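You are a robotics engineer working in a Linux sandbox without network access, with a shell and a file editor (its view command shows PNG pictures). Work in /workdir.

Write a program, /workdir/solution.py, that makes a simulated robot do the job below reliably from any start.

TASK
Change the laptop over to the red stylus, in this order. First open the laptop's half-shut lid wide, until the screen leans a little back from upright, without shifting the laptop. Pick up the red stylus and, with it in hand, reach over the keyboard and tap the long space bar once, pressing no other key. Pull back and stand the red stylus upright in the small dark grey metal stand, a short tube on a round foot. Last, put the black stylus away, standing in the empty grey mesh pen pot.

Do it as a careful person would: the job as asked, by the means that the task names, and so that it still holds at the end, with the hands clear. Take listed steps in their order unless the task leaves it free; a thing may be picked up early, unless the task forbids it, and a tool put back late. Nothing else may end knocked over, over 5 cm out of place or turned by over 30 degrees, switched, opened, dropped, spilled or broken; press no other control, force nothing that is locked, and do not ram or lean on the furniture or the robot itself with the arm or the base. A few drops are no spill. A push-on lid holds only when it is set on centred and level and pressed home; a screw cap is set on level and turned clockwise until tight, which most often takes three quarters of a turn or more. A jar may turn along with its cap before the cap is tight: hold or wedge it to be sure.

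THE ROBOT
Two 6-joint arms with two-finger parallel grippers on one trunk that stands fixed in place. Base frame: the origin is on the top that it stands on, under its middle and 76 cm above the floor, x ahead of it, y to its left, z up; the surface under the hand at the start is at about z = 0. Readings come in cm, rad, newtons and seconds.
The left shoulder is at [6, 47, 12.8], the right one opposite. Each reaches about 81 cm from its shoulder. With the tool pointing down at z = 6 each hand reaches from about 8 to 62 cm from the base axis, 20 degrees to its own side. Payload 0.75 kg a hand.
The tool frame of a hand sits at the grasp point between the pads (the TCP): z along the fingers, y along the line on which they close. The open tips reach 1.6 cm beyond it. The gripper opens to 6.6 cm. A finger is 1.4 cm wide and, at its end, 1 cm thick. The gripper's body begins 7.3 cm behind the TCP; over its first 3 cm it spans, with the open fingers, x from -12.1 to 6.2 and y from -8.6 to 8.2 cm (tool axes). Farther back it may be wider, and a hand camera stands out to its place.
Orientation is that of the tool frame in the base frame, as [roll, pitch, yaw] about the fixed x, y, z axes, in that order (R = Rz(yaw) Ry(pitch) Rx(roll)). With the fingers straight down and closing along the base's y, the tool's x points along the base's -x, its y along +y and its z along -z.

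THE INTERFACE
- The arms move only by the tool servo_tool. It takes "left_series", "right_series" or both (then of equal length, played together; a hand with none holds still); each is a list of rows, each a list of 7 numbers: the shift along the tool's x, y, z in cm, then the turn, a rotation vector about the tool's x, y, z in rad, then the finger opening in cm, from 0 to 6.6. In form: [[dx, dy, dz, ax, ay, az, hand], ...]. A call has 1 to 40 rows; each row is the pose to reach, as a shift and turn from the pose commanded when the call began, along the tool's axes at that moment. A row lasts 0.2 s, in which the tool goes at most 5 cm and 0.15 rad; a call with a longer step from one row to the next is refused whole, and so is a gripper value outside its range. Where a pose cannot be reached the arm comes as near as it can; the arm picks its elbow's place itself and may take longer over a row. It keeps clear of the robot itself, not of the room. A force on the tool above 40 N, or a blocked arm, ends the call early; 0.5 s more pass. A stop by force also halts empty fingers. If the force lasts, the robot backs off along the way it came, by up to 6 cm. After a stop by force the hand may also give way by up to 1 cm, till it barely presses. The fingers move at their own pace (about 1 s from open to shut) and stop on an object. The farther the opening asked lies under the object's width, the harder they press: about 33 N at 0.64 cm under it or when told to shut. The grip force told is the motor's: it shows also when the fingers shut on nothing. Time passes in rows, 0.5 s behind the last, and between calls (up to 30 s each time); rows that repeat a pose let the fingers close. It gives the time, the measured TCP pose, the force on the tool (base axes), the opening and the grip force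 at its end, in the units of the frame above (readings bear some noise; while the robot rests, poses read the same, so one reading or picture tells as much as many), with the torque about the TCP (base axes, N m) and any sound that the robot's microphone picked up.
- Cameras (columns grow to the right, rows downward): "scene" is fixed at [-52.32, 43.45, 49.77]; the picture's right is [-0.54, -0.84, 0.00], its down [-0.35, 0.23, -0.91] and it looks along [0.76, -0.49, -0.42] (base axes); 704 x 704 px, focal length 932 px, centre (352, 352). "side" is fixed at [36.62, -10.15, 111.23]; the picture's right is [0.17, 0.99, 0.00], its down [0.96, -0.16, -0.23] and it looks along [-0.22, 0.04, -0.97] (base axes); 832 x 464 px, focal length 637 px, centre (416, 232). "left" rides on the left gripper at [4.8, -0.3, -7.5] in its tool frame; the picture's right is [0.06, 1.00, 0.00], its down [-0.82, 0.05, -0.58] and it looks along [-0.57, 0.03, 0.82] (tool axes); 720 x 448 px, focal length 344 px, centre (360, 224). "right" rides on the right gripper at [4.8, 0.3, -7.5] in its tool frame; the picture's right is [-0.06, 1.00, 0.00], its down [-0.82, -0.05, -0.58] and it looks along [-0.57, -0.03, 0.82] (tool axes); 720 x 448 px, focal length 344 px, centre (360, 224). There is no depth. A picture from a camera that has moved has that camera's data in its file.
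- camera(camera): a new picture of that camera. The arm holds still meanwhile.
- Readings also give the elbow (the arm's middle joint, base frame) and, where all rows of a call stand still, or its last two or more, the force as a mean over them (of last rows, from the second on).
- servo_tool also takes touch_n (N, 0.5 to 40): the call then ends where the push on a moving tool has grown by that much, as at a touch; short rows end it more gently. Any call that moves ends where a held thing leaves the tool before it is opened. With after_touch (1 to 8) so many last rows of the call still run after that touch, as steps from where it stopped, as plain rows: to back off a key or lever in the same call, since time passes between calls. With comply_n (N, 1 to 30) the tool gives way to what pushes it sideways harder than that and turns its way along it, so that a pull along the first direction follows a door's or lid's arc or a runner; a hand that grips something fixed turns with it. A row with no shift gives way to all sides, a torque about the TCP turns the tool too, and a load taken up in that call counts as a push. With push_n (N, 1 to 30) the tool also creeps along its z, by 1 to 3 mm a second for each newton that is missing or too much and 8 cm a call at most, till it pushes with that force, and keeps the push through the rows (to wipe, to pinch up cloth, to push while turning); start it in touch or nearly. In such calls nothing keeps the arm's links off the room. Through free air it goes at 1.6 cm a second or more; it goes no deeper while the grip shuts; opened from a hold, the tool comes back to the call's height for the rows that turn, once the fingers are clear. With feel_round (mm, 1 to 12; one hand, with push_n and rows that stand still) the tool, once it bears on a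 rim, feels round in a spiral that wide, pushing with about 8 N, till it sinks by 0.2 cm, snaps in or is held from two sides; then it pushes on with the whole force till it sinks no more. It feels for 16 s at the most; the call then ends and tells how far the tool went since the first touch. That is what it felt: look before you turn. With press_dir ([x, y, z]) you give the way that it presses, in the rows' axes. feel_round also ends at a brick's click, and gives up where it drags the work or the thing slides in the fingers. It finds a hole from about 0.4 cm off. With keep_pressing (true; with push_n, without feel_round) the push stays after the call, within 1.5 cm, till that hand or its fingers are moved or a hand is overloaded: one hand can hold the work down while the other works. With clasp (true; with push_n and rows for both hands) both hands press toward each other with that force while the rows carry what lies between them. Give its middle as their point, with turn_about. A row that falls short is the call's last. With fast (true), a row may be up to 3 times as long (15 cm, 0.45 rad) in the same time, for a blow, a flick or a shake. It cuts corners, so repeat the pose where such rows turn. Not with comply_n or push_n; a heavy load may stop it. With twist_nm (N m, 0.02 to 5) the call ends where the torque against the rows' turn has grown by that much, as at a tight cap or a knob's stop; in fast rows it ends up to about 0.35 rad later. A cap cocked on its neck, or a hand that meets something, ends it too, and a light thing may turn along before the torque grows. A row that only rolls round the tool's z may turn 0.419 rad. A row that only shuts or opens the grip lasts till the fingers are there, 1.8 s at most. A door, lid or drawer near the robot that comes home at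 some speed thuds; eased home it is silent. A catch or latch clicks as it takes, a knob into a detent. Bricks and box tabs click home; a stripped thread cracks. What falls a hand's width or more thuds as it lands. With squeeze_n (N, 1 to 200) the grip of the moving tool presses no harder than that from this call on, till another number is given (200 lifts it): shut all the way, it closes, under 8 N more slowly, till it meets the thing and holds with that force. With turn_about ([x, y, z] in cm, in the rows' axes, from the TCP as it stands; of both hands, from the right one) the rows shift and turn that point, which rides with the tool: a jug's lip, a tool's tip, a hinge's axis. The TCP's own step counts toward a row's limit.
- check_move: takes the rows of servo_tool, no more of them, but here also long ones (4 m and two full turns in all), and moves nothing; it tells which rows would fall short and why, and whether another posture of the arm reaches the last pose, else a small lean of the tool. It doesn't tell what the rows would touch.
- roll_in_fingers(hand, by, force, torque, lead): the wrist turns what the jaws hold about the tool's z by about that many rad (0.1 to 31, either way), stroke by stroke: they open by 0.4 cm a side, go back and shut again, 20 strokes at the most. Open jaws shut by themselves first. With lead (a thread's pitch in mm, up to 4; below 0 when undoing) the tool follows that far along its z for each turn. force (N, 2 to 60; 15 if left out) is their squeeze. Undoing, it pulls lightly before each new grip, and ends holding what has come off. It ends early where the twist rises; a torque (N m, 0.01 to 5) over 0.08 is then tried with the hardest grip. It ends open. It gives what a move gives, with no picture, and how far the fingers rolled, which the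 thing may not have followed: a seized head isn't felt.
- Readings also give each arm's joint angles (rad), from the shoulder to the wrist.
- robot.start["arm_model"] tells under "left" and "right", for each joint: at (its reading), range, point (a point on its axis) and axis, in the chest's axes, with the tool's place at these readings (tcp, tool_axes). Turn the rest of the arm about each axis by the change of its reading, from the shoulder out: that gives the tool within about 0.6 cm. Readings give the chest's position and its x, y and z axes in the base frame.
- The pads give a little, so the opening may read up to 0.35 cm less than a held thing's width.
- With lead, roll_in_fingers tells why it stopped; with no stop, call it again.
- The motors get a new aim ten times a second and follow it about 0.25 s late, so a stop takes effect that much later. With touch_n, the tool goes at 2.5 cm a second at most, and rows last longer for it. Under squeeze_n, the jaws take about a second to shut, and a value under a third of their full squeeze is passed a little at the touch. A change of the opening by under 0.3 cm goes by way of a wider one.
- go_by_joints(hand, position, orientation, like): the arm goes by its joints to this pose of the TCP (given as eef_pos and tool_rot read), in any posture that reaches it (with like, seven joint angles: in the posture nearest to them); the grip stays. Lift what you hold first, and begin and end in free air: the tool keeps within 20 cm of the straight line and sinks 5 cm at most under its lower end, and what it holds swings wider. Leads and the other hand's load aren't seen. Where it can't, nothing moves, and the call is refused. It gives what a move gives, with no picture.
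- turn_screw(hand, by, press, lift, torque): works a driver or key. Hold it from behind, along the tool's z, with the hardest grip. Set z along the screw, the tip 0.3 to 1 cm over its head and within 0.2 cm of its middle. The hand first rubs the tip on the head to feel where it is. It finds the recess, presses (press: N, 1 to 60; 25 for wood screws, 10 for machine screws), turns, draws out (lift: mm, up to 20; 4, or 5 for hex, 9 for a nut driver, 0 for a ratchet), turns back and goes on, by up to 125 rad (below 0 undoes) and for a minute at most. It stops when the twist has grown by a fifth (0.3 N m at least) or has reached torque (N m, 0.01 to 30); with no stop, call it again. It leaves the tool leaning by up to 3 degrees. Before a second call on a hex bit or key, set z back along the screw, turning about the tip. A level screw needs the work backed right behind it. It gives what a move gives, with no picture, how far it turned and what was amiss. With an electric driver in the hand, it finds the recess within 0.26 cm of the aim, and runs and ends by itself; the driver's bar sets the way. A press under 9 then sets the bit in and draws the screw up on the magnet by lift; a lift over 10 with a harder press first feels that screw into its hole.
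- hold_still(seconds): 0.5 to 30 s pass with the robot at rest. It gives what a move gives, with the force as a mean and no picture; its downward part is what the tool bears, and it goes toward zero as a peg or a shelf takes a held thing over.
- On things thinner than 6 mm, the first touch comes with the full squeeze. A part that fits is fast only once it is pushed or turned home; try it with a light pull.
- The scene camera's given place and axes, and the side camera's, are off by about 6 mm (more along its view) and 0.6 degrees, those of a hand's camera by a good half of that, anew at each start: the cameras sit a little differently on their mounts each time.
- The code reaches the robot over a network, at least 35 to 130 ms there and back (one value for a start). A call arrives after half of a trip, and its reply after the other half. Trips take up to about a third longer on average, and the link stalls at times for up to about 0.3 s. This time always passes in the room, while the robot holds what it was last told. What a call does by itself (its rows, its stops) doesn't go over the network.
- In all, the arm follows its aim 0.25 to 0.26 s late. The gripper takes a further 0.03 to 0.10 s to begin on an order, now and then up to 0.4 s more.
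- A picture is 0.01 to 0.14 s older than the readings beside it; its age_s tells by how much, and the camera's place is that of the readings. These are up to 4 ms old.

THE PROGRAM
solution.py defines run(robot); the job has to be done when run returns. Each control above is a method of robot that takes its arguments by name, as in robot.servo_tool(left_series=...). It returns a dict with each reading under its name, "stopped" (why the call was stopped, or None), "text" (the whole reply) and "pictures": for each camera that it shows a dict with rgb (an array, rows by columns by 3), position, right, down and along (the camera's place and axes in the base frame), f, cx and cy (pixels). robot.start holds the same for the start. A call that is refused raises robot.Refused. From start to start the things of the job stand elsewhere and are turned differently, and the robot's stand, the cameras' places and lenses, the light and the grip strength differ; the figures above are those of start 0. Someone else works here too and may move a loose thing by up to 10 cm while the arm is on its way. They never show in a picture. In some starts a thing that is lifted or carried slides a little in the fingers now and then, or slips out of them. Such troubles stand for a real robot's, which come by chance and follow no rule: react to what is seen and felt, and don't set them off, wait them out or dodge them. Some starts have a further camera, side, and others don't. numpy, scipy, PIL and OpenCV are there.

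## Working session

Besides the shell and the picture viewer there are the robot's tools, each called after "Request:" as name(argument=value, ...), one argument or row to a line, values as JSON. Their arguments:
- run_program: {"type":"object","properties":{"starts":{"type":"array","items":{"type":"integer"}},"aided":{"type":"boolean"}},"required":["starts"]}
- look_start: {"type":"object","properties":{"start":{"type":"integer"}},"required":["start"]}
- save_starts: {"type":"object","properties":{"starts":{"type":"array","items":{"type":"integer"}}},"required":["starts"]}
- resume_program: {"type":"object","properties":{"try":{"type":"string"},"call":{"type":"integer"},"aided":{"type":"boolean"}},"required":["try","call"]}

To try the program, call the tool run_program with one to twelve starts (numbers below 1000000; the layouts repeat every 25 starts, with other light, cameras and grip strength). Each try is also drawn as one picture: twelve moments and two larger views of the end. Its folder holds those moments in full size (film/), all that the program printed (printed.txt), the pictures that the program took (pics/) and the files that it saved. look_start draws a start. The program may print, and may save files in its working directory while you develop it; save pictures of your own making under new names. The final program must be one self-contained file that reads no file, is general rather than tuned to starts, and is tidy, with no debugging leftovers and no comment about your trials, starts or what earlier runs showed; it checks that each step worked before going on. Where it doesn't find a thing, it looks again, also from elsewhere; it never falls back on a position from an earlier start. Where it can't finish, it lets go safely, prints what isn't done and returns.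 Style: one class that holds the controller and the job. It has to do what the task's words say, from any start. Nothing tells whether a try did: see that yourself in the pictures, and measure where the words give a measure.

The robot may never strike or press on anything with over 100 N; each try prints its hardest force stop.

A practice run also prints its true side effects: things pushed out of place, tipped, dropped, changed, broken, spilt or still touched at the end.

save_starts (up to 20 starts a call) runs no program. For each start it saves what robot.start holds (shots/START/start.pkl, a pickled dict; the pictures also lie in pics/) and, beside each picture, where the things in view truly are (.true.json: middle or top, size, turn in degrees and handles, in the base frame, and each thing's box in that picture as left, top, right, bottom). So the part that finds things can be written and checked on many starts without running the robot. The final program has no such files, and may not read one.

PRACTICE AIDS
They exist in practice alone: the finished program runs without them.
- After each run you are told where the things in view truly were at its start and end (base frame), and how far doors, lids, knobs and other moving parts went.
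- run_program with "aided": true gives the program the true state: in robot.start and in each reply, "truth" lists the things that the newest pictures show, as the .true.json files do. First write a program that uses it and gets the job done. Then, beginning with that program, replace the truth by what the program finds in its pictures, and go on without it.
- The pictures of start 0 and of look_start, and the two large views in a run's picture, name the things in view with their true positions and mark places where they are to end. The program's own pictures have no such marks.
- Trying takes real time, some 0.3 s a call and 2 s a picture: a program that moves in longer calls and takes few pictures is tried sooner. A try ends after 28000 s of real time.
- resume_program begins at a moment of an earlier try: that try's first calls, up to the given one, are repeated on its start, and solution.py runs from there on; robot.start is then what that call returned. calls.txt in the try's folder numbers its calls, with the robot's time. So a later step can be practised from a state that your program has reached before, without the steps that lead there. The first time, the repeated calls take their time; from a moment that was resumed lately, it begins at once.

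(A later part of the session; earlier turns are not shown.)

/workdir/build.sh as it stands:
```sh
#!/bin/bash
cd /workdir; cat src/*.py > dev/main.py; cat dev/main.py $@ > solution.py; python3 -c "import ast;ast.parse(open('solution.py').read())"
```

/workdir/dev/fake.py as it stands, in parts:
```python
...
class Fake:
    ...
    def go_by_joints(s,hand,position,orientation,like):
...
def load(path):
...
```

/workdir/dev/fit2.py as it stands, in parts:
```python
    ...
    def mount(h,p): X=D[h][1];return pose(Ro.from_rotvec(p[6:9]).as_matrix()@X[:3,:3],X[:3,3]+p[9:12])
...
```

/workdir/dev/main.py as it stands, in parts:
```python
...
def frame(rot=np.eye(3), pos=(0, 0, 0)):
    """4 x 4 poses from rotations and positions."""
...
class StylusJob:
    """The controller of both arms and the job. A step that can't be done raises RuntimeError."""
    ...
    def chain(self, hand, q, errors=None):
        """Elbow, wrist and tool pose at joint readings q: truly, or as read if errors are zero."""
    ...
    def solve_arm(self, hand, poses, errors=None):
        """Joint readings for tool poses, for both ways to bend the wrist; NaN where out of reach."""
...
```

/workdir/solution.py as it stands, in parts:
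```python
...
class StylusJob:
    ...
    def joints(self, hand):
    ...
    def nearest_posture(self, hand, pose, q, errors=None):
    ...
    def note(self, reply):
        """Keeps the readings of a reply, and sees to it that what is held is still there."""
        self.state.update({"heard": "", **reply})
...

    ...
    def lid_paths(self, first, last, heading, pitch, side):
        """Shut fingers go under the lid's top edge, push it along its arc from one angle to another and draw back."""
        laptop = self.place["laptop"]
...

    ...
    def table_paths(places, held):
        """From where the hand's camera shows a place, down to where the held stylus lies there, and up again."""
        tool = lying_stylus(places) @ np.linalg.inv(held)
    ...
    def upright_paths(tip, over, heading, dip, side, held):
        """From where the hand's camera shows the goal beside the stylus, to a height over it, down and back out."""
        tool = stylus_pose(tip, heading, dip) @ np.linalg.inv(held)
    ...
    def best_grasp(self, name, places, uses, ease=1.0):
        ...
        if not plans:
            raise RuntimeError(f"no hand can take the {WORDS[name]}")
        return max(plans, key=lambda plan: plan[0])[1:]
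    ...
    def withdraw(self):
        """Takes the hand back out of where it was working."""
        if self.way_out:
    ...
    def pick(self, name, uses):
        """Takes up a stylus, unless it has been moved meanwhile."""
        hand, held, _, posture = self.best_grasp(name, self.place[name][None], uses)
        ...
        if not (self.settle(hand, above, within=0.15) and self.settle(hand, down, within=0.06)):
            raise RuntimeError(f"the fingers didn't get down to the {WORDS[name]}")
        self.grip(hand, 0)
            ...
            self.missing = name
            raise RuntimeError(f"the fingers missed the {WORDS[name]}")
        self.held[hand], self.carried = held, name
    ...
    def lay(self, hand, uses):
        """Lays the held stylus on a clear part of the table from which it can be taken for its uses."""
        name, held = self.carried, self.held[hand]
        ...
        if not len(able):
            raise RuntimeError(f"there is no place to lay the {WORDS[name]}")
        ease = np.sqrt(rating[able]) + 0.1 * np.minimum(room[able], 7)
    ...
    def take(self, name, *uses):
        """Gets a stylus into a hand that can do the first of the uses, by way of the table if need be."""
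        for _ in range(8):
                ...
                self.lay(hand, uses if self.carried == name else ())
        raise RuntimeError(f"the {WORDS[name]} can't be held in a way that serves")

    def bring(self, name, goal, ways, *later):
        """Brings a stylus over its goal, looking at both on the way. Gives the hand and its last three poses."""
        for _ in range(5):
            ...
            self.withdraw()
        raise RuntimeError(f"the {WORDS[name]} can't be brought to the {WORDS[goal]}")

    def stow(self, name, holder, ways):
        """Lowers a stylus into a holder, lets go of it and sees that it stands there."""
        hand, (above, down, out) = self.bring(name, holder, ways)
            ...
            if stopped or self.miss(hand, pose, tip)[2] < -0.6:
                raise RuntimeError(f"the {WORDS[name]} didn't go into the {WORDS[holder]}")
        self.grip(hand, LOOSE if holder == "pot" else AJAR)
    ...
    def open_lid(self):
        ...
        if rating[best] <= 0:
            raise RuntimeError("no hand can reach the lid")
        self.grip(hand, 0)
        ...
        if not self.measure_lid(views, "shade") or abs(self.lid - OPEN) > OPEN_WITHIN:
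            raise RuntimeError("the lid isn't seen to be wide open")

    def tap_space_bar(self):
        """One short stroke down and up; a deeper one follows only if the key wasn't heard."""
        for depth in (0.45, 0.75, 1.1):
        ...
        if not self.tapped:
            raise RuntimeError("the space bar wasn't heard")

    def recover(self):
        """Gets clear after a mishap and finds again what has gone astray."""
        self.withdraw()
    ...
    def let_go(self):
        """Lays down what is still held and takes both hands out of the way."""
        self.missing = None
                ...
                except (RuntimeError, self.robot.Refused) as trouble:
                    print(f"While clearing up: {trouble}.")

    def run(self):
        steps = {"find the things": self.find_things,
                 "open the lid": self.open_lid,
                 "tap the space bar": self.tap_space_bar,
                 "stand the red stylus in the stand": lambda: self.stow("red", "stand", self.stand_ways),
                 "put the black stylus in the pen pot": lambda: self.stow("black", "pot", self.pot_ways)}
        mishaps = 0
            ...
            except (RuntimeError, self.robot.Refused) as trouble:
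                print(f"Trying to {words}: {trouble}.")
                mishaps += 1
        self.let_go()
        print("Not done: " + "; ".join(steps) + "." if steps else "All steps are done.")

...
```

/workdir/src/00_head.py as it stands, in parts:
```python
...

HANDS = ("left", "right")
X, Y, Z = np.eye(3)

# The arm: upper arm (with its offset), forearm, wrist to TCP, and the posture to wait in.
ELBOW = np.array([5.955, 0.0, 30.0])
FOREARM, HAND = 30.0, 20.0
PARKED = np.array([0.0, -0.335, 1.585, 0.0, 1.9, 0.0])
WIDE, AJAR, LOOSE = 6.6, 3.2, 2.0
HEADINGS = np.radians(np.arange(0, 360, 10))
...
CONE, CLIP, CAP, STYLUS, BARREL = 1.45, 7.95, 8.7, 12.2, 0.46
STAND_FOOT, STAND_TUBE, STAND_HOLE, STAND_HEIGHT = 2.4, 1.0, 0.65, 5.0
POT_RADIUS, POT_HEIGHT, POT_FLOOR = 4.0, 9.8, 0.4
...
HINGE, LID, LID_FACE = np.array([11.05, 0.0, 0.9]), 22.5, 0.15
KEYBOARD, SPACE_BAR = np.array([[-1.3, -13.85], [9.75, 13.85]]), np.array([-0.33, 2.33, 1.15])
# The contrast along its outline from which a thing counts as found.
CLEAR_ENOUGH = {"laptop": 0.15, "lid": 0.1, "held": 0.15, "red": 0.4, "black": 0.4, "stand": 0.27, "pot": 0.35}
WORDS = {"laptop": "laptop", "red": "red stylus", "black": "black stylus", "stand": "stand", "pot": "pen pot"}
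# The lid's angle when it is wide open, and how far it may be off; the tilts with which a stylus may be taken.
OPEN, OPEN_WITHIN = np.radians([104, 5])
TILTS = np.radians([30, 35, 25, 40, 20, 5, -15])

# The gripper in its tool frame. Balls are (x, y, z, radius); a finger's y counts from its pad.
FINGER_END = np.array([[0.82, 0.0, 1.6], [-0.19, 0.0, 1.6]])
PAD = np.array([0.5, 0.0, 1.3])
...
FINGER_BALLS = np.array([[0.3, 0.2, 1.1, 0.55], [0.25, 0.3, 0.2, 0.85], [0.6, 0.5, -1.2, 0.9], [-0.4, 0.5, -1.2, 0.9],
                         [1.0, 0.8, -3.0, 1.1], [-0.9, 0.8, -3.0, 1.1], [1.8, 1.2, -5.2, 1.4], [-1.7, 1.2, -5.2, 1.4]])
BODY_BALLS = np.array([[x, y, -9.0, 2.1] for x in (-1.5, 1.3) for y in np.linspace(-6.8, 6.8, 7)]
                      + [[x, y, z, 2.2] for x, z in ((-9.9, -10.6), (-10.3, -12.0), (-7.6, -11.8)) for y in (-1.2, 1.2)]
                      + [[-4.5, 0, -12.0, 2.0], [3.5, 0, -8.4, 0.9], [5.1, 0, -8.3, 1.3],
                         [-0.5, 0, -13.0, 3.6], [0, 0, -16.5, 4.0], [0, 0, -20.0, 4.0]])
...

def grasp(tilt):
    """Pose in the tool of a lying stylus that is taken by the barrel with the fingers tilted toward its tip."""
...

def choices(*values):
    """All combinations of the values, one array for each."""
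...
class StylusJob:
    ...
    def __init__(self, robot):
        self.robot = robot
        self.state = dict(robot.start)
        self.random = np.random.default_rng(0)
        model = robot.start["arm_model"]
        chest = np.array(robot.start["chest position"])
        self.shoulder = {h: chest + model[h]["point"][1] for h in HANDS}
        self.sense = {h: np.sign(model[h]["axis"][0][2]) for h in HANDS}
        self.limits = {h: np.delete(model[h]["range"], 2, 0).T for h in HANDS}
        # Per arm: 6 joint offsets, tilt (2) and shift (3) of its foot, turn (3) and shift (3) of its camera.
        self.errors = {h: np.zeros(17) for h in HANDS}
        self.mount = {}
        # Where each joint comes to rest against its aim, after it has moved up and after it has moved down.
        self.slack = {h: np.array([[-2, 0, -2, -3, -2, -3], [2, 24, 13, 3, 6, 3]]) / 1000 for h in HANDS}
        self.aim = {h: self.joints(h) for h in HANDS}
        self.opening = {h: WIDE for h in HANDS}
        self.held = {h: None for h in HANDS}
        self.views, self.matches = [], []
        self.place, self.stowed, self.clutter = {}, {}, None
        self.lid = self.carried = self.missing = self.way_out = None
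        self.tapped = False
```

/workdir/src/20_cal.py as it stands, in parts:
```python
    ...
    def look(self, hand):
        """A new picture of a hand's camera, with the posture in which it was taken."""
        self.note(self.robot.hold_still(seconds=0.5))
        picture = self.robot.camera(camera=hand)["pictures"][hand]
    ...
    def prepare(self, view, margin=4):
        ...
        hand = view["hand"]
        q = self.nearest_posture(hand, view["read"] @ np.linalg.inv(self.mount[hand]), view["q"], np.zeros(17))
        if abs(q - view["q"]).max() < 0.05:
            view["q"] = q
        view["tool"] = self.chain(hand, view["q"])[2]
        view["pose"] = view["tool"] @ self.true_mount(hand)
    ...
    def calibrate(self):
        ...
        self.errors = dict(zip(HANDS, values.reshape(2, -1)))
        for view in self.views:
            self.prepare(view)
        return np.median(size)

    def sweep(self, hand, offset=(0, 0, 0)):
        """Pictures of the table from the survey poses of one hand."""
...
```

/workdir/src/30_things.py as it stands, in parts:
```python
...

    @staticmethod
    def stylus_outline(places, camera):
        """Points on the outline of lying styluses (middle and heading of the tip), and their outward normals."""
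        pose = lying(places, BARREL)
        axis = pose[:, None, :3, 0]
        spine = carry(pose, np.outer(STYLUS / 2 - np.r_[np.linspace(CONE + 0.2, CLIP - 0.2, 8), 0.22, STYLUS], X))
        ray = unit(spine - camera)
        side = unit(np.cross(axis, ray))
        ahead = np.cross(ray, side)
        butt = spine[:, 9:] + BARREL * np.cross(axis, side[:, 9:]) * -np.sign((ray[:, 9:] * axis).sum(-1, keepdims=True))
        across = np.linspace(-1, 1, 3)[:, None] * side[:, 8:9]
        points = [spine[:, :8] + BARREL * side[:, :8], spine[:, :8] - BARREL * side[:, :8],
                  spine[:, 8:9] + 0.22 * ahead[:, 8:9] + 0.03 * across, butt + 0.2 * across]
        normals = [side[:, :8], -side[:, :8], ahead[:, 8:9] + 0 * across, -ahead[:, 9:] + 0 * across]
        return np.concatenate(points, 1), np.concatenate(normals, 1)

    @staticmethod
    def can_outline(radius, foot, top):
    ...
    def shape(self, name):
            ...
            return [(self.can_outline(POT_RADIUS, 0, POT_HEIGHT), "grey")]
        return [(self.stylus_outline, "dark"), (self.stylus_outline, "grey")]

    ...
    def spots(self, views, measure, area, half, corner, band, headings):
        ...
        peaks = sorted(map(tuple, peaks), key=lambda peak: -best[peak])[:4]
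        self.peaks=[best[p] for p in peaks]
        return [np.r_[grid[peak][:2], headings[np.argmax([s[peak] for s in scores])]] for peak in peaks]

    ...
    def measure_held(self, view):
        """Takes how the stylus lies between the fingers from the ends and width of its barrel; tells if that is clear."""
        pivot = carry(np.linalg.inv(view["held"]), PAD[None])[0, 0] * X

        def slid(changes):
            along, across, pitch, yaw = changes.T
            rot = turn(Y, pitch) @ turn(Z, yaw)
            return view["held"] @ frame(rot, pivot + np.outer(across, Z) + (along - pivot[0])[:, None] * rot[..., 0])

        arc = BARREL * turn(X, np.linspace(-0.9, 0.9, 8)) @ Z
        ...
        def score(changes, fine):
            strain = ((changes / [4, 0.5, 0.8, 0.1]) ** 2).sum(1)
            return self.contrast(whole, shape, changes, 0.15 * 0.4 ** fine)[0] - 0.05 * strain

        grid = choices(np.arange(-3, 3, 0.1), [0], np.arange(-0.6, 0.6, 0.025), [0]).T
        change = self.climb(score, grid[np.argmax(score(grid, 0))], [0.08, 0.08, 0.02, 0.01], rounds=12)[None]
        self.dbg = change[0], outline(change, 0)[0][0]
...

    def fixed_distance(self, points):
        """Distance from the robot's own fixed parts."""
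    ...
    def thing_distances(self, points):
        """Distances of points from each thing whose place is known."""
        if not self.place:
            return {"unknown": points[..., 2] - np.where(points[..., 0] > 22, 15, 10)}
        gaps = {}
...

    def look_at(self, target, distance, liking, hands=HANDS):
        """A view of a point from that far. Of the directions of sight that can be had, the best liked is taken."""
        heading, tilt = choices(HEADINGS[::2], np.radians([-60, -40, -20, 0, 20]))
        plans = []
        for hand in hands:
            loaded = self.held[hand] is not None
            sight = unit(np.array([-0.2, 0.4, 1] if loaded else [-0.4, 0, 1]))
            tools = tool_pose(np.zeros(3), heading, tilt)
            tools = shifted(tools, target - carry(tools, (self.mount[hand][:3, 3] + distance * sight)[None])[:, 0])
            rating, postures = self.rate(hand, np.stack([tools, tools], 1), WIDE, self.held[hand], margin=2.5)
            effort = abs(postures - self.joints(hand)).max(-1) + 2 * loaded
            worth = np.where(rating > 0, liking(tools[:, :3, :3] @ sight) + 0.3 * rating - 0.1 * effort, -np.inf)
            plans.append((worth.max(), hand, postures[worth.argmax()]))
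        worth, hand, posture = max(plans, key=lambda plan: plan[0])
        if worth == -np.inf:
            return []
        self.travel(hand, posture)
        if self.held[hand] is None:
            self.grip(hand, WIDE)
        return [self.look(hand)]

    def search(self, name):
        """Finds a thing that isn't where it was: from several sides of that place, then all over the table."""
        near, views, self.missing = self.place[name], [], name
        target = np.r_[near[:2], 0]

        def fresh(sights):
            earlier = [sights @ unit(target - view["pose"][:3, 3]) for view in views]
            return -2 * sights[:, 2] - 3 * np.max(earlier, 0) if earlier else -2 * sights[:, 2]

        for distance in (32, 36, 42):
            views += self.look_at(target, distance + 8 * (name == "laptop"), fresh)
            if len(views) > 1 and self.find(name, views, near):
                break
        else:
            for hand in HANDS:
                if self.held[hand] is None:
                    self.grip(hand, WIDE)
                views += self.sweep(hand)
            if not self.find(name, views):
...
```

```bash
cd /workdir/dev && cat > q4.py <<'E'
from fake import *
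st=pickle.load(open('../shots/0/start.pkl','rb'));job=StylusJob(Fake(st))
out=pickle.load(open('../runs/013_start0/slack.pkl','rb'))
rows=[]
for i in range(0,len(out),7):
    g=out[i:i+7];hand=g[0][0];q=g[1][3];d=g[1][4]
    e=np.array([(x[3]-x[2])*1000 for x in g])
    up=np.where(d>0,e[[1,2]],e[[3,4]]);dn=np.where(d>0,e[[3,4]],e[[1,2]])
    el,wr,t=job.chain(hand,q);sh=job.shoulder[hand];u=np.array([np.cos(job.sense[hand]*q[0]),np.sin(job.sense[hand]*q[0]),0])
    r=[(p-sh)@u for p in (el,wr,t[:3,3])]
    rows.append((hand,r,up,dn,e[5],e[6],d))
for hand,r,up,dn,e5,e6,d in sorted(rows,key=lambda x:(x[0],x[1][0]+x[1][1])):
    f=lambda a:' '.join('%3.0f'%x for x in a)
    print(hand[0],f(r),'|',' | '.join('%3.0f%3.0f %3.0f%3.0f'%(up[0,j],up[1,j],dn[0,j],dn[1,j]) for j in range(6)),'| creep',f(e6-e5))
E
python3 q4.py
```

```text
l -20  10  25 |  -6 -4   7  5 |  -6 -7  13 16 |  -4  0  16 14 |  -5 -1   7  3 |  -3 -4   9  9 |  -2  2  -4 -1 | creep  -2   0  -4   0   0   0
l -14  15  21 |  -0 -6   8 11 |  -4 -7  18 18 |  -3  1  19 17 |  -9-10  -2  3 |  -4 -2  -1  2 |  -1  4   5  1 | creep   1   2   2   0   2   0
l -11  19  27 |  -4 -4   2  0 |  -3 -1  24 22 |   0  1  14 12 |  -5 -3   1  1 |  -2 -4   6  7 |  -8-11   4 -2 | creep  -4  -3   4  -4   2   1
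l  -5  25  29 |  -2 -0   6  8 |  -4 -1  26 20 |   5  1  16 20 |  -5 -5  -0 -3 |   1 -6  -3 -0 |  -2  2   4  4 | creep  -2   4   2  -2   0   2
l  -0  30  37 |  -6 -2   4  3 |  -3 -3  33 33 |  -4 -3  21 15 |   0 -6   4  1 |  -1  1   2  9 |  -6 -5  -2  4 | creep   0  -3   2   0   0   0
l   0  30  36 |  -3 -1   5  1 |   3 -2  24 27 |   8  5  10 16 |  -5 -6  -2  3 | -12 -6  11  5 |  -4 -5   3  2 | creep   0   2   0   5  -4   0
l   2  32  43 |  -4 -4   8  7 |  -5 -3  31 32 |   5  2  15 15 | -10-14   1 -3 |  -8 -6   2  2 |  -7 -3   9 10 | creep  -1   0  -2   2   0   0
l   5  35  35 |  -1  0   4  2 |  -2 -4  34 34 |   0  7  17 15 |  -6 -8   4  2 |  -3 -9   2  4 |  -3 -2   4  5 | creep   0   2   4  -7   2   3
l   5  35  44 |  -3 -4  -0  3 |  -1 -1  37 33 |  -1 -1  14 17 |  -9 -9   1 -3 |  -2 -4   8  4 |  -1 -7  -1  2 | creep  -2   0   1   0  -2  -2
l   7  37  38 |  -3 -1   3  3 |  -1  2  34 35 |  -1  1  13 14 |   6  2   9 10 |  -4 -4   6  5 | -11-11   1  7 | creep   0  -2   1   2   3  -2
l  11  41  51 |  -1 -1   0 -2 |   3  4  41 36 |  -3  2  14 13 | -12-11   4  5 |  -3 -5  10  5 | -12-12   7  5 | creep  -1   2  -2   0   0   0
l  19  49  58 |  -2 -4   4  4 |   6  3  48 45 |  -3  1  14 19 |   0  2   5  4 |  -1 -2   9  5 |  -6 -2   2  2 | creep   0   2   4  -2  -2   0
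r -16  12  24 |  -0 -6  -5 -6 |  -9 -9  15 11 |   3  3  17 16 |   9  6   0  4 |  -5 -6   5  5 | -16-12   3 -2 | creep   0  -2  -3   0  -2   1
r  -1  28  31 |  -1 -2   4  2 |   0  1  24 27 |   2  2  16 13 |  -0  2   3  8 |  -3 -1  -0 -0 |  -4 -1   6  3 | creep  -2  -2  -2   1   0   4
r   1  31  34 |   2  1   2  1 |  -0  2  31 28 |  -1  1  18 16 |  -7 -7  -2  1 |  -7 -9   5  4 |   1  1   1  2 | creep   2   0   0  -2   9   0
r   3  33  41 |  -1 -2   4  2 |   1  2  34 36 |  -4 -4  17 13 |  -4 -5  -1  1 |  -5  2   7  5 |  -9 -7   8  1 | creep   0   2  -3   1   0   0
r   4  34  42 |   0 -1   3  6 |   3  1  32 30 |   4  4  17 17 |  -3 -6  -0  1 |  -8 -9   6  2 |  -5  3   0  5 | creep   0   0   1   0   2  -5
r   9  39  42 |  -3 -1   5  5 |   2  2  42 40 |  -8 -4  20 17 |  -3 -2   6  0 |   2 -1   3  4 |  -5 -5   5  6 | creep   0   0   1   1   0   0
r  10  40  44 |  -4 -4   1  4 |  -1  1  35 35 |  -0 -0  22 20 |  -5 -3   1  1 |  -9 -5   3  2 |  -5 -5   2 -4 | creep   2   1  -4   0   3   0
r  12  42  45 |  -2 -1   5  5 |   7  7  43 43 |  -9 -6  17 13 |  -3 -4  -0 -0 |   4 -1   5  5 |  -5 -1   3  6 | creep   0  -1   2   0   0   0
r  12  42  48 |  -1 -4  -2  1 |   5  6  40 38 |  -4 -2  13 11 |  -9 -9   5 -3 |  -2 -4   6  9 |  -2 -5  -5  3 | creep   2   0  -4   0  -1   0
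r  13  43  51 |  -0 -3   1  4 |   5  6  45 43 |  -5 -5   9 13 |   0  0  12  3 |  -3  3  13  7 |  -2 -7  -2  1 | creep  -2   2   0   0   3   0
r  15  45  49 |  -2  0   3  4 |   1  7  39 42 |   4  3  22 12 |  -7 -8  -1 -3 |  -7 -9   3  8 |  -2 -3  -2  3 | creep   0  -2   4   0   0   0
r  21  50  61 |  -1 -3   2  0 |   7  6  47 49 |   0 -4  11 17 |  -4 -2   1  6 |  -3  2   2 -4 |  -5 -0   3 -1 | creep   0   2  -2   0  -2  -2
```

```bash
cd /workdir/dev && cat > q5.py <<'E'
from fake import *
st=pickle.load(open('../shots/9/start.pkl','rb'));job=StylusJob(Fake(st))
for f in ('log','hy','kin'):
    d=pickle.load(open(f'../runs/005_start9/{f}.pkl','rb'))
    print(f,type(d),len(d), type(d[0]) if isinstance(d,(list,tuple)) else list(d))
    x=d[0] if isinstance(d,(list,tuple)) else None
    if isinstance(x,dict): print(list(x))
    elif x is not None: print([type(y) if not isinstance(y,dict) else list(y) for y in x][:8])
E
python3 q5.py | cut -c1-700; sed -n 1,45p t2.py | cut -c1-200
```

```text
log <class 'list'> 29 <class 'dict'>
['hand', 'cam', 'T', 'r', 'pic', 'truth']
hy <class 'list'> 116 <class 'tuple'>
[<class 'str'>, <class 'numpy.ndarray'>, <class 'numpy.ndarray'>, <class 'numpy.ndarray'>, <class 'list'>]
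kin <class 'numpy.ndarray'> 26 [array([[-0.03,  0.96,  0.28, 25.74],
       [ 1.  ,  0.01,  0.07, 25.73],
       [ 0.06,  0.28, -0.96, 41.88],
       [ 0.  ,  0.  ,  0.  ,  1.  ]]), array([[ 1.  ,  0.03,  0.03, 24.27],
       [ 0.03, -0.96, -0.28, 26.1 ],
       [ 0.02,  0.28, -0.96, 40.63],
       [ 0.  ,  0.  ,  0.  ,  1.  ]]), array([[ 0.2 , -0.9 , -0.4 , 27.78],
       [-0.98, -0.21, -0.03, 20.05],
       [-0.06,  0.39, -0.92, 37.13],
       [ 0.  ,  0.  ,  0.  ,  1.  ]]), array([[ 0.93,  0.25,  0.25, 22.18],
       [ 0.35, -0.75, -0.56, 13.31],
       [ 0.05,  0.61, -0.79, 32.23],
       [ 0.  ,  0.  ,  0.  ,  1.  ]]), array([[-0.64,  0.72,  0.27, 15.92],
       [ 0.76,  0.58,  0.28, 24.21],
       [ 0.05,  0.39, -0.92, 29.27],
       [ 0.  ,  0.  ,  0.  ,  1.  ]]), array([[ 0.63,  0.44,  0.64, 24.48],
       [ 0.78, -0.4 , -0.49, 24.84],
       [ 0.04,  0.8 , -0.59, 32.65],
       [ 0.  ,  0.  ,  0.  ,  1.  ]]), array([[-0.99, -0.13,  0.07, 23.68],
       [-0.15,  0.94, -0.3 ,  2.79],
       [-0.02, -0.31, -0.95, 27.42],
       [ 0.  ,  0.  ,  0.  ,  1.  ]]), array([[-0.71, -0.65,  0.27, 22.25],
       [-0.71,  0.67, -0.22,  2.02],
       [-0.03, -0.35, -0.94, 27.54],
       [ 0.  ,  0.  ,  0.  ,  1.  ]]), array([[-0.93,  0.34, -0.14, 22.48],
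       [ 0.37,  0.89, -0.26, 17.67],
       [ 0.04, -0.29, -0.96, 24.62],
       [ 0.  ,  0.  ,  0.  ,  1.  ]]), array([[-0.18, -0.91,  0.37, 18.52],
       [-0.98,  0.17, -0.07, 15.22],
       [ 0.  , -0.38, -0.92, 26.42],
       [ 0.  ,  0.  ,  0.  ,  1.  ]]), array([[-1.  , -0.05,  0.04, 28.73],
       [-0.06,  0.96, -0.29, -7.22],
       [-0.02, -0.29, -0.96, 28.46],
       [ 0.  ,  0.  ,  0.  ,  1.  ]]), array([[ 0.86,  0.07,  0.5 , 15.81],
       [ 0.5 , -0.19, -0.84, 17.13],
       [ 0.04,  0.98, -0.2 , 24.65],
       [ 0.  ,  0.  ,  0.  ,  1.  ]]), array([[ 0.94, -0.33,  0.08, 21.36],
       [-0.34, -0.93,  0.11, 18.89],
       [ 0.04, -0.13, -0.99, 30.5 ],
       [ 0.  ,  0.  ,  0.  ,  1.  ]]), array([[  0.05,   0.97,   0.22,  26.44],
       [  1.  ,  -0.05,  -0.02, -25.86],
       [ -0.01,   0.23,  -0.97,  41.48],
       [  0.  ,   0.  ,   0.  ,   1.  ]]), array([[ -1.  ,   0.07,  -0.01,  23.97],
       [  0.07,   0.94,   0.34, -25.9 ],
       [  0.03,   0.34,  -0.94,  39.67],
       [  0.  ,   0.  ,   0.  ,   1.  ]]), array([[ -0.24,  -0.86,  -0.46,  27.11],
       [ -0.97,   0.22,   0.1 , -20.52],
       [  0.01,   0.47,  -0.88,  36.21],
       [  0.  ,   0.  ,   0.  ,   1.  ]]), array([[ -0.92,   0.34,   0.22,  21.99],
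       [  0.4 ,   0.7 ,   0.59, -12.62],
       [  0.04,   0.63,  -0.78,  31.85],
       [  0.  ,   0.  ,   0.  ,   1.  ]]), array([[  0.69,   0.69,   0.19,  16.62],
       [  0.72,  -0.65,  -0.24, -23.97],
       [ -0.04,   0.31,  -0.95,  29.31],
       [  0.  ,   0.  ,   0.  ,   1.  ]]), array([[ -0.58,   0.51,   0.63,  24.75],
       [  0.81,   0.31,   0.5 , -23.89],
       [  0.06,   0.8 ,  -0.6 ,  32.36],
       [  0.  ,   0.  ,   0.  ,   1.  ]]), array([[ 0.97, -0.24, -0.01, 25.21],
       [-0.22, -0.91,  0.35, -3.18],
       [-0.09, -0.34, -0.94, 27.33],
       [ 0.  ,  0.  ,  0.  ,  1.  ]]), array([[ 0.65, -0.74,  0.18, 23.68],
       [-0.76, -0.6 ,  0.26, -2.99],
       [-0.08, -0.31, -0.95, 26.39],
       [ 0.  ,  0.  ,  0.  ,  1.  ]]), array([[  0.95,   0.25,  -0.18,  23.84],
       [  0.3 ,  -0.9 ,   0.32, -17.54],
       [ -0.08,  -0.36,  -0.93,  24.82],
       [  0.  ,   0.  ,   0.  ,   1.  ]]), array([[  0.09,  -0.95,   0.3 ,  19.38],
       [ -0.99,  -0.07,   0.09, -16.36],
       [ -0.07,  -0.3 ,  -0.95,  24.89],
       [  0.  ,   0.  ,   0.  ,   1.  ]]), array([[ 0.99, -0.15, -0.05, 30.24],
       [-0.13, -0.93,  0.34,  6.72],
       [-0.1 , -0.33, -0.94, 28.54],
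       [ 0.  ,  0.  ,  0.  ,  1.  ]]), array([[ -0.83,   0.18,   0.53,  16.02],
       [  0.56,   0.13,   0.82, -16.23],
       [  0.08,   0.97,  -0.21,  24.96],
       [  0.  ,   0.  ,   0.  ,   1.  ]]), array([[ -0.96,  -0.28,   0.02,  21.12],
       [ -0.28,   0.96,  -0.07, -19.37],
       [ -0.  ,  -0.07,  -1.  ,  29.25],
       [  0.  ,   0.  ,   0.  ,   1.  ]])]
def run(robot):
    log=[];hy=[]
    def go(h,T,k=0):
        q=ik(h,T)
        if not q: print('no ik',h,T[:3,3]);return None
        try: r=robot.go_by_joints(hand=h,position=T[:3,3].tolist(),orientation=Ro.from_matrix(T[:3,:3]).as_euler('xyz').tolist(),like=np.insert(q[k],2,0).tolist())
        except robot.Refused as e: print('refused',h,T[:3,3],e);return None
        if r['stopped']: print(r['stopped'])
        r=robot.hold_still(seconds=0.5)
        return r
    def shot(h,T,cams=None):
        r=go(h,T)
        if r is None: return
        for c in cams or [h]:
            p=robot.camera(camera=c)
            log.append(dict(hand=h,cam=c,T=T,r={k:v for k,v in r.items() if k not in('text','pictures')},pic=p['pictures'][c],truth=p.get('truth')))
    def mir(h,p,y,t,r=0): 
        s=-SG[h];return tool([p[0],s*p[1],p[2]],s*y,t,s*r)
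    go('right',mir('right',[28,40,33],-20,0))
    for h in ('left','right'):
        for p,y,t in [([28,26,34],0,-20),([24,24,33],-90,-15),([24,14,32],-20,-22),([24,20,30],-170,-10),([24,8,26],-70,5),([40,16,32],-30,-10),([18,26,22],40,-15),([30,20,28],-40,20),
            ([25,0,20],100,-55),([25,0,20],135,-55),([22,15,18],70,-55),([22,15,18],170,-55),([30,-10,22],95,-55),([20,10,24],-60,45),([22,20,22],-110,-40)]:
            shot(h,mir(h,p,y,t))
        for T in (mir(h,[25,0,20],100,-55),mir(h,[20,15,15],-50,35)):
            r=go(h,T);q0=ik(h,T)[0];cur=T
            if r is None: continue
            for k in [0,1,2,3,4,5,6,5,4,3,2,1,0,-1,-2,-3,-4,-5,-6,-5,-4,-3,-2,-1,0,0,8,-8,0]:
                q=q0+k*np.array([.004,.008,-.006,.006,.006,.006]);N=fk(h,q);d=inv(cur)@N;cur=N
                row=np.r_[d[:3,3],Ro.from_matrix(d[:3,:3]).as_rotvec(),6.6]
                n=int(max(np.linalg.norm(row[:3])/2,np.linalg.norm(row[3:6])/.05))+1
                r=robot.servo_tool(**{h+'_series':[np.r_[row[:6]*(i+1)/n,6.6].tolist() for i in range(n)]})
                hy.append((h,q,reading(r,h),joints(r,h),r[h+'_ft_force']))
        go(h,mir(h,[28,40,33],-20,0))
    for y in (0,-90,180):
        go('left',tool([25,14,22],y,0))
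        shot('right',tool([25,-16,24],90,65),['right'])
    pickle.dump(log,open('log.pkl','wb'));pickle.dump(hy,open('hy.pkl','wb'))
```

```bash
cd /workdir/dev && cat > q5.py <<'E'
from fake import *
st=pickle.load(open('../shots/9/start.pkl','rb'));job=StylusJob(Fake(st));Z17=np.zeros(17)
hy=pickle.load(open('../runs/005_start9/hy.pkl','rb'))
for h,q,T,j,f in hy[29:58]:
    qp=job.solve_arm(h,T,Z17)[0]
    print(((qp-q)*1000).round(1),((j[[0,1,3,4,5,6]] if len(j)==7 else j)-q).round(3)*1000)
log=pickle.load(open('../runs/005_start9/log.pkl','rb'))
M=[]
for l in log:
    if l['hand']!='left': continue
    r=l['r'];T=frame(Rotation.from_euler('xyz',r['left_tool_rot']).as_matrix(),r['left_eef_pos']);p=l['pic']
    C=frame(np.array([p['right'],p['down'],p['along']]).T,p['position']);m=np.linalg.inv(T)@C
    M.append(np.r_[m[:3,3]*10,Rotation.from_matrix(m[:3,:3]).as_rotvec()*1000])
print(np.std(M,0),l['r']['left_eef_pos'],l['r']['left_tool_rot'],p['position'],p['right'])
E
python3 q5.py
```

```text
[-2.5 24.5  2.9  1.8 -6.1  6.1] [-1. 26.  2.  3. -5.  6.]
[-2.8 17.9  7.4 -3.3 -7.4  3.3] [-2. 18.  8. -3. -8.  5.]
[-4.1  8.8 14.6 -0.5 -9.9 -1.6] [-4. 10. 14.  1. -8. -5.]
[-0.6  1.8 13.1 -4.4  0.9  5.6] [-1.  2. 15. -5. -1.  5.]
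[-0.1 -0.2 14.  -9.6 -2.7  4.6] [-2. -1. 14. -6. -3. -1.]
[-1.4 -0.2 13.9 -6.  -1.7  4.1] [-2. -0. 15. -3. -2.  0.]
[ -4.4   0.2  14.6   6.9  -5.7 -11.5] [ -5.   1.  14.   7.  -6. -11.]
[-0.5  9.7  7.2  4.9  1.9 -2.8] [-1.  9.  8.  2.  3.  0.]
[ 1.8 17.4  1.1  5.6  8.8 -2.8] [ 2. 17.  2.  6.  9. -4.]
[ -3.9  24.5  -0.   11.4   6.4 -10. ] [-3. 25. -1. 11.  6. -9.]
[-0.3 27.  -2.6  2.  10.9 -2.7] [ 1. 28. -1. -1. 12.  1.]
[ 2.6 25.5 -1.   1.7  6.7  2.7] [ 2. 27.  0.  4.  6.  0.]
[-1.2 26.7 -2.   8.6  5.3 -7.2] [ 0. 28. -3.  8.  7. -7.]
[ 2.7 26.7 -3.8  6.3 11.8 -3. ] [ 1. 29. -4. 10. 11. -8.]
[ 2.2 24.5  1.7  3.2  1.2  3.9] [ 1. 25.  3.  4. -0.  0.]
[ 0.4 24.4 -0.7  6.7  1.8 -2.7] [ 0. 24.  0.  7.  1. -3.]
[ 2.5 25.2  0.3  0.2  0.7  5.7] [ 1. 25. -1.  4.  1. -2.]
[ -3.   24.2  -1.3  15.    2.6 -11.5] [ -2.  24.  -1.  13.   4. -11.]
[ 1.4 24.3 -0.7  3.9  4.8  3.2] [ 2. 25. -2.  4.  6.  2.]
[-1.6 16.8  5.1 -3.6  0.4  0.9] [-2. 17.  6. -2. -0. -3.]
[-5.9  8.7 11.   2.  -3.8 -7.1] [-6.  9. 12.  2. -4. -9.]
[-4.2  0.8 11.4  0.2  0.2 -6. ] [-5.  1. 12.  1. -1. -8.]
[-2.3 -1.1 10.9  1.2  3.4 -5. ] [-4. -0. 10.  2.  3. -7.]
[-2.1 -3.6 16.2 -3.9 -2.1 -1.6] [-3. -2. 16. -4. -1. -2.]
[-2.6 -4.1 15.6 -1.6 -4.1 -5.5] [-3. -3. 15.  1. -2. -8.]
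[ -4.2  -3.7  14.5   4.7  -3.6 -12.1] [-3. -2. 15.  1. -2. -8.]
[-2.3 -3.8 14.7 -1.9 -4.2 -6.8] [-2. -3. 15. -2. -3. -7.]
[ 5.4 24.8 -3.6  2.2 12.6  9.6] [ 4. 26. -4.  5. 13.  7.]
[-0.4 -6.5 16.4 -7.8  0.9 -3.3] [-1. -5. 15. -6.  2. -5.]
[0.54 0.6  0.37 0.53 0.71 0.56] [24.98, 14.08, 21.55] [-3.129, 0.007, 0.004] [21.18 18.92 30.33] [ 0.95 -0.3   0.03]
```

```bash
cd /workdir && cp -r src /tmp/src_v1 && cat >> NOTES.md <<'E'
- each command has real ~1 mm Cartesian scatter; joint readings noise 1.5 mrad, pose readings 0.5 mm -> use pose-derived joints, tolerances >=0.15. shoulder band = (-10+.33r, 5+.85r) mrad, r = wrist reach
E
python3 - <<'E'
import re
p='src/00_head.py';s=open(p).read()
s=s.replace('''WIDE, AJAR, LOOSE =''','''# Where each joint rests against its aim after its angle has grown and after it has shrunk; more per cm of reach.
SLACK = np.array([[-2.5, -10, 0, -4, -4, -4], [3, 5, 15, 3, 4, 3]]) / 1000
SLACK_PER_REACH = np.array([[0, 0.33, 0, 0, 0, 0], [0, 0.85, 0, 0, 0, 0]]) / 1000
WIDE, AJAR, LOOSE =''')
s=s.replace('''STAND_FOOT, STAND_TUBE, STAND_HOLE, STAND_HEIGHT = 2.4, 1.0, 0.65, 5.0''','''STAND_FOOT, STAND_TUBE, STAND_HOLE, STAND_HEIGHT, STAND_FLOOR = 2.4, 1.0, 0.65, 5.0, 0.8''')
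s=s.replace('''"lid": 0.1, "held": 0.15,''','''"lid": 0.05, "held": 0.15, "stowed": 0.2,\n               ''')
s=s.replace('''# The lid's angle when it is wide open, and how far it may be off; the tilts with which a stylus may be taken.
OPEN, OPEN_WITHIN = np.radians([104, 5])
TILTS = np.radians([30, 35, 25, 40, 20, 5, -15])
''','''# The angle to which the lid is pushed, and from which it counts as wide open.
OPEN, OPEN_ENOUGH = np.radians([104, 100])
# Ways to take a lying stylus: the fingers' tilt (degrees), how far behind its tip, and whether it points backward.
GRASPS = ([(tilt, 6.8, False) for tilt in (30, 35, 25, 40, 20, 5, -15)] + [(tilt, 6.8, True) for tilt in (20, 0, -25)]
          + [(35, 11.4, False), (50, 11.4, False), (-30, 11.4, True)])
''')
a=s.index('def grasp(');b=s.index('def choices')
s=s[:a]+'''def grasp(tilt, behind, backward):
    """Pose in the tool of a lying stylus that is taken with the fingertips on the table."""
    rot = turn(Z, np.pi * backward) @ turn(Y, np.pi - np.radians(tilt))
    lowest = (FINGER_END @ rot.T).min(0)
    return np.linalg.inv(frame(rot, [-behind - lowest[0], 0, -BARREL - lowest[2]]))


'''+s[b:]
a=s.index('        self.state = dict(robot.start)')
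s=s[:a]+'''        self.random = np.random.default_rng(0)
        model = robot.start["arm_model"]
        chest = np.array(robot.start["chest position"])
        self.shoulder = {h: chest + model[h]["point"][1] for h in HANDS}
        self.sense = {h: np.sign(model[h]["axis"][0][2]) for h in HANDS}
        self.limits = {h: np.delete(model[h]["range"], 2, 0).T for h in HANDS}
        # Per arm: 6 joint offsets, tilt (2) and shift (3) of its foot, turn (3) and shift (3) of its camera.
        self.errors = {h: np.zeros(17) for h in HANDS}
        self.more_slack = {h: np.zeros((2, 6)) for h in HANDS}
        self.mount, self.views, self.matches = {}, [], []
        self.opening = {h: WIDE for h in HANDS}
        self.held = {h: None for h in HANDS}
        self.state, self.joints = {}, {}
        self.note(robot.start)
        self.aim = dict(self.joints)
        self.place, self.stowed, self.clutter = {}, {}, None
        self.lid = self.carried = self.missing = self.way_out = None
        self.tapped, self.mishaps = False, 0
'''
open(p,'w').write(s)
E
cat > src/10_kin.py <<'E'

    # ------------------------------------------------------------------ kinematics

    def foot(self, hand, errors):
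        return frame(turn(X, errors[6]) @ turn(Y, errors[7]), self.shoulder[hand] + errors[8:11])

    def chain(self, hand, q, errors=None):
        """Elbow, wrist and tool pose at joint readings q: truly, or as read if errors are zero."""
        errors = self.errors[hand] if errors is None else errors
        q, sense, foot = np.moveaxis(q + errors[:6], -1, 0), self.sense[hand], self.foot(hand, errors)
        rot = foot[:3, :3] @ turn(Z, sense * q[0]) @ turn(Y, q[1])
        elbow = foot[:3, 3] + rot @ ELBOW
        rot = rot @ turn(Y, q[2]) @ turn(Z, sense * q[3])
        wrist = elbow + FOREARM * rot[..., 2]
        rot = rot @ turn(Y, q[4]) @ turn(Z, sense * q[5])
        return elbow, wrist, frame(rot, wrist + HAND * rot[..., 2])

    def tool(self, hand):
        return self.chain(hand, self.joints[hand])[2]

    def read_pose(self, hand, q):
        return self.chain(hand, q, np.zeros(17))[2]

    def solve_arm(self, hand, poses, errors=None):
        """Joint readings for tool poses, with the elbow up and the wrist bent down; NaN where out of reach."""
        errors = self.errors[hand] if errors is None else errors
        local = np.linalg.inv(self.foot(hand, errors)) @ poses
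        wrist = local[..., :3, 3] - HAND * local[..., :3, 2]
        upper, lean = np.linalg.norm(ELBOW), np.arctan2(ELBOW[0], ELBOW[2])
        cosine = ((wrist ** 2).sum(-1) - upper ** 2 - FOREARM ** 2) / (2 * upper * FOREARM)
        bend = np.arccos(np.where(abs(cosine) < 1, cosine, np.nan))
        waist = np.arctan2(wrist[..., 1], wrist[..., 0])
        lift = (np.arctan2(np.hypot(wrist[..., 0], wrist[..., 1]), wrist[..., 2])
                - np.arctan2(FOREARM * np.sin(bend), upper + FOREARM * np.cos(bend)))
        rest = turn(Y, -lift - bend) @ turn(Z, -waist) @ local[..., :3, :3]
        sense = self.sense[hand]
        return np.stack([sense * waist, lift - lean, bend + lean, sense * np.arctan2(rest[..., 1, 2], rest[..., 0, 2]),
                         np.arccos(np.clip(rest[..., 2, 2], -1, 1)),
                         sense * np.arctan2(rest[..., 2, 1], -rest[..., 2, 0])], -1) - errors[:6]

    def refined(self, hand, q, pose):
        """Joint readings made less noisy by the tool pose that was read with them."""
        better = self.solve_arm(hand, pose, np.zeros(17))
        return better if abs(better - q).max() < 0.05 else q

    def joint_room(self, hand, q):
        """How far the joints stay from their ends, and elbow and wrist from being stretched out."""
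        low, high = self.limits[hand]
        rooms = [np.minimum(q - low, high - q).min(-1), (q[..., 2] - 0.45) / 2, q[..., 4] - 0.15]
        return np.nan_to_num(np.min(rooms, 0), nan=-1.0)

    # ------------------------------------------------------------------ clearance

    def balls(self, hand, q, opening, held):
        """Balls that cover the arm at postures q: centres (..., n, 3), radii and the name of each one's part."""
        elbow, wrist, tool = self.chain(hand, q)
        fingers = np.vstack([(FINGER_BALLS + [0, opening / 2, 0, 0]) * [1, side, 1, 1] for side in (1, -1)])
        parts = {"body": BODY_BALLS, "finger": fingers}
        if held is not None:
            parts["load"] = np.c_[carry(held, np.outer(np.linspace(0.4, STYLUS - 0.4, 12), -X)), np.full(12, 0.5)]
        local = np.vstack(list(parts.values()))
        steps = np.linspace(0, 1, 7)[:, None]
        fore = elbow[..., None, :] + steps[:-1] * (wrist - elbow)[..., None, :]
        upper = self.shoulder[hand] + steps[2:-1] * (elbow - self.shoulder[hand])[..., None, :]
        names = [name for name, part in parts.items() for _ in part] + ["fore"] * 6 + ["upper"] * 4
        radii = np.r_[local[:, 3], 5.5, 4.0, 3.2, 3.2, 4.0, 4.0, 3.5, 3.5, 3.5, 4.5]
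        return np.concatenate([carry(tool, local[:, :3]), fore, upper], -2), radii, np.array(names)

    def clearance(self, hand, q, opening, held, touching=(), alone=False):
        """Least gap between the arm and all else at postures q. Fingers and load may meet what is in touching."""
        centres, radii, part = self.balls(hand, q, opening, held)
        gaps = {"table": centres[..., 2], **self.thing_distances(centres)}
        working = np.isin(part, ("finger", "load"))
        gap = np.min([np.where(working & (name in touching), np.inf, g) for name, g in gaps.items()], 0)
        gap = np.where(part == "upper", gap, np.minimum(gap, self.fixed_distance(centres)))
        gap = (gap - radii).min(-1)
        head = (part == "body") & (np.arange(len(part)) < len(BODY_BALLS) - 3) | working
        pairs = [(head, centres[..., -10:, :], radii[-10:] - 0.5)]
        if not alone:
            others, sizes, _ = self.balls(OTHER[hand], self.joints[OTHER[hand]], WIDE, None)
            pairs.append((np.ones(len(part), bool), others, sizes + 1.0))
        for mine, others, sizes in pairs:
            apart = np.linalg.norm(centres[..., mine, None, :] - others[..., None, :, :], axis=-1)
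            gap = np.minimum(gap, (apart - radii[mine, None] - sizes).min((-1, -2)))
        return gap

    def rate(self, hand, paths, opening, held=None, touching=(), margin=0.4):
        """For paths of tool poses (n, k, 4, 4): how safely the arm can follow each, from 0 to 1; -inf where it can't.

        Fingers and load may meet what is in touching. The last pose leads back out into free air.
        """
        q = self.solve_arm(hand, paths)
        steady = abs(np.diff(q, axis=-2)).max((-1, -2)) < 0.7
        rating = np.where(steady, np.minimum((self.joint_room(hand, q).min(-1) - 0.05) / 0.2, 1), -1.0)
        able = rating > 0
        if able.any():
            gap = self.clearance(hand, q[able, :-1], opening, held, touching, alone=True).min(-1)
            rating[able] = np.minimum(rating[able], (gap - margin) / 1.6)
        return np.where(rating > 0, np.sqrt(abs(rating)), -np.inf)

    # ------------------------------------------------------------------ motion

    def note(self, reply):
        """Keeps the readings of a reply, and sees to it that what is held is still there."""
        self.state.update({"heard": "", **reply})
        for hand in HANDS:
            pose = frame(Rotation.from_euler("xyz", reply[hand + "_tool_rot"]).as_matrix(), reply[hand + "_eef_pos"])
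            self.joints[hand] = self.refined(hand, np.delete(reply[hand + "_joint angles"], 2), pose)

    def moved(self, hand, reply, aim):
        """Takes in the reply to a move and tells whether it ran to its end. Raises if a stylus was lost on the way."""
        self.note(reply)
        self.aim[hand] = self.joints[hand] if reply["stopped"] else aim
        for holder in HANDS:
            if self.held[holder] is not None and self.opening[holder] == 0 and self.state[holder + "_width"] < 0.4:
                self.missing = self.carried
                self.unload(holder)
                raise RuntimeError(f"the {WORDS[self.missing]} slipped out of the fingers")
        return not reply["stopped"]

    def unload(self, hand):
        """The held stylus counts as lying on the table under the hand from now on."""
        middle = self.tool(hand) @ self.held[hand] @ frame(pos=-STYLUS / 2 * X)
        self.place[self.carried] = np.r_[middle[:2, 3], np.arctan2(-middle[0, 1], middle[1, 1])]
        self.held[hand] = self.carried = None

    def slack(self, hand, q):
        reach = np.linalg.norm((self.chain(hand, q)[1] - self.shoulder[hand])[:2])
        return SLACK + reach * SLACK_PER_REACH + self.more_slack[hand]

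    def learn_slack(self, hand, way):
        """Learns from where the joints have come to rest, each after moving the given way."""
        q = self.joints[hand]
        self.more_slack[hand] += 0.25 * np.clip(q - self.aim[hand] - self.slack(hand, q), -0.008, 0.008) * [way > 0, way < 0]

    def routes(self, hand, goal):
        """Lists of postures between which the arm can go by its joints, clear of everything."""
        start, opening, held = self.joints[hand], self.opening[hand], self.held[hand]
        ends = self.clearance(hand, np.array([start, goal]), opening, held)

        def clear(a, b):
            q = np.linspace(a, b, int(abs(b - a)[:3].max() / 0.03 + abs(b - a)[3:].max() / 0.1) + 2)
            needed = np.full(len(q), 2.5)
            for end, gap in zip((start, goal), ends):
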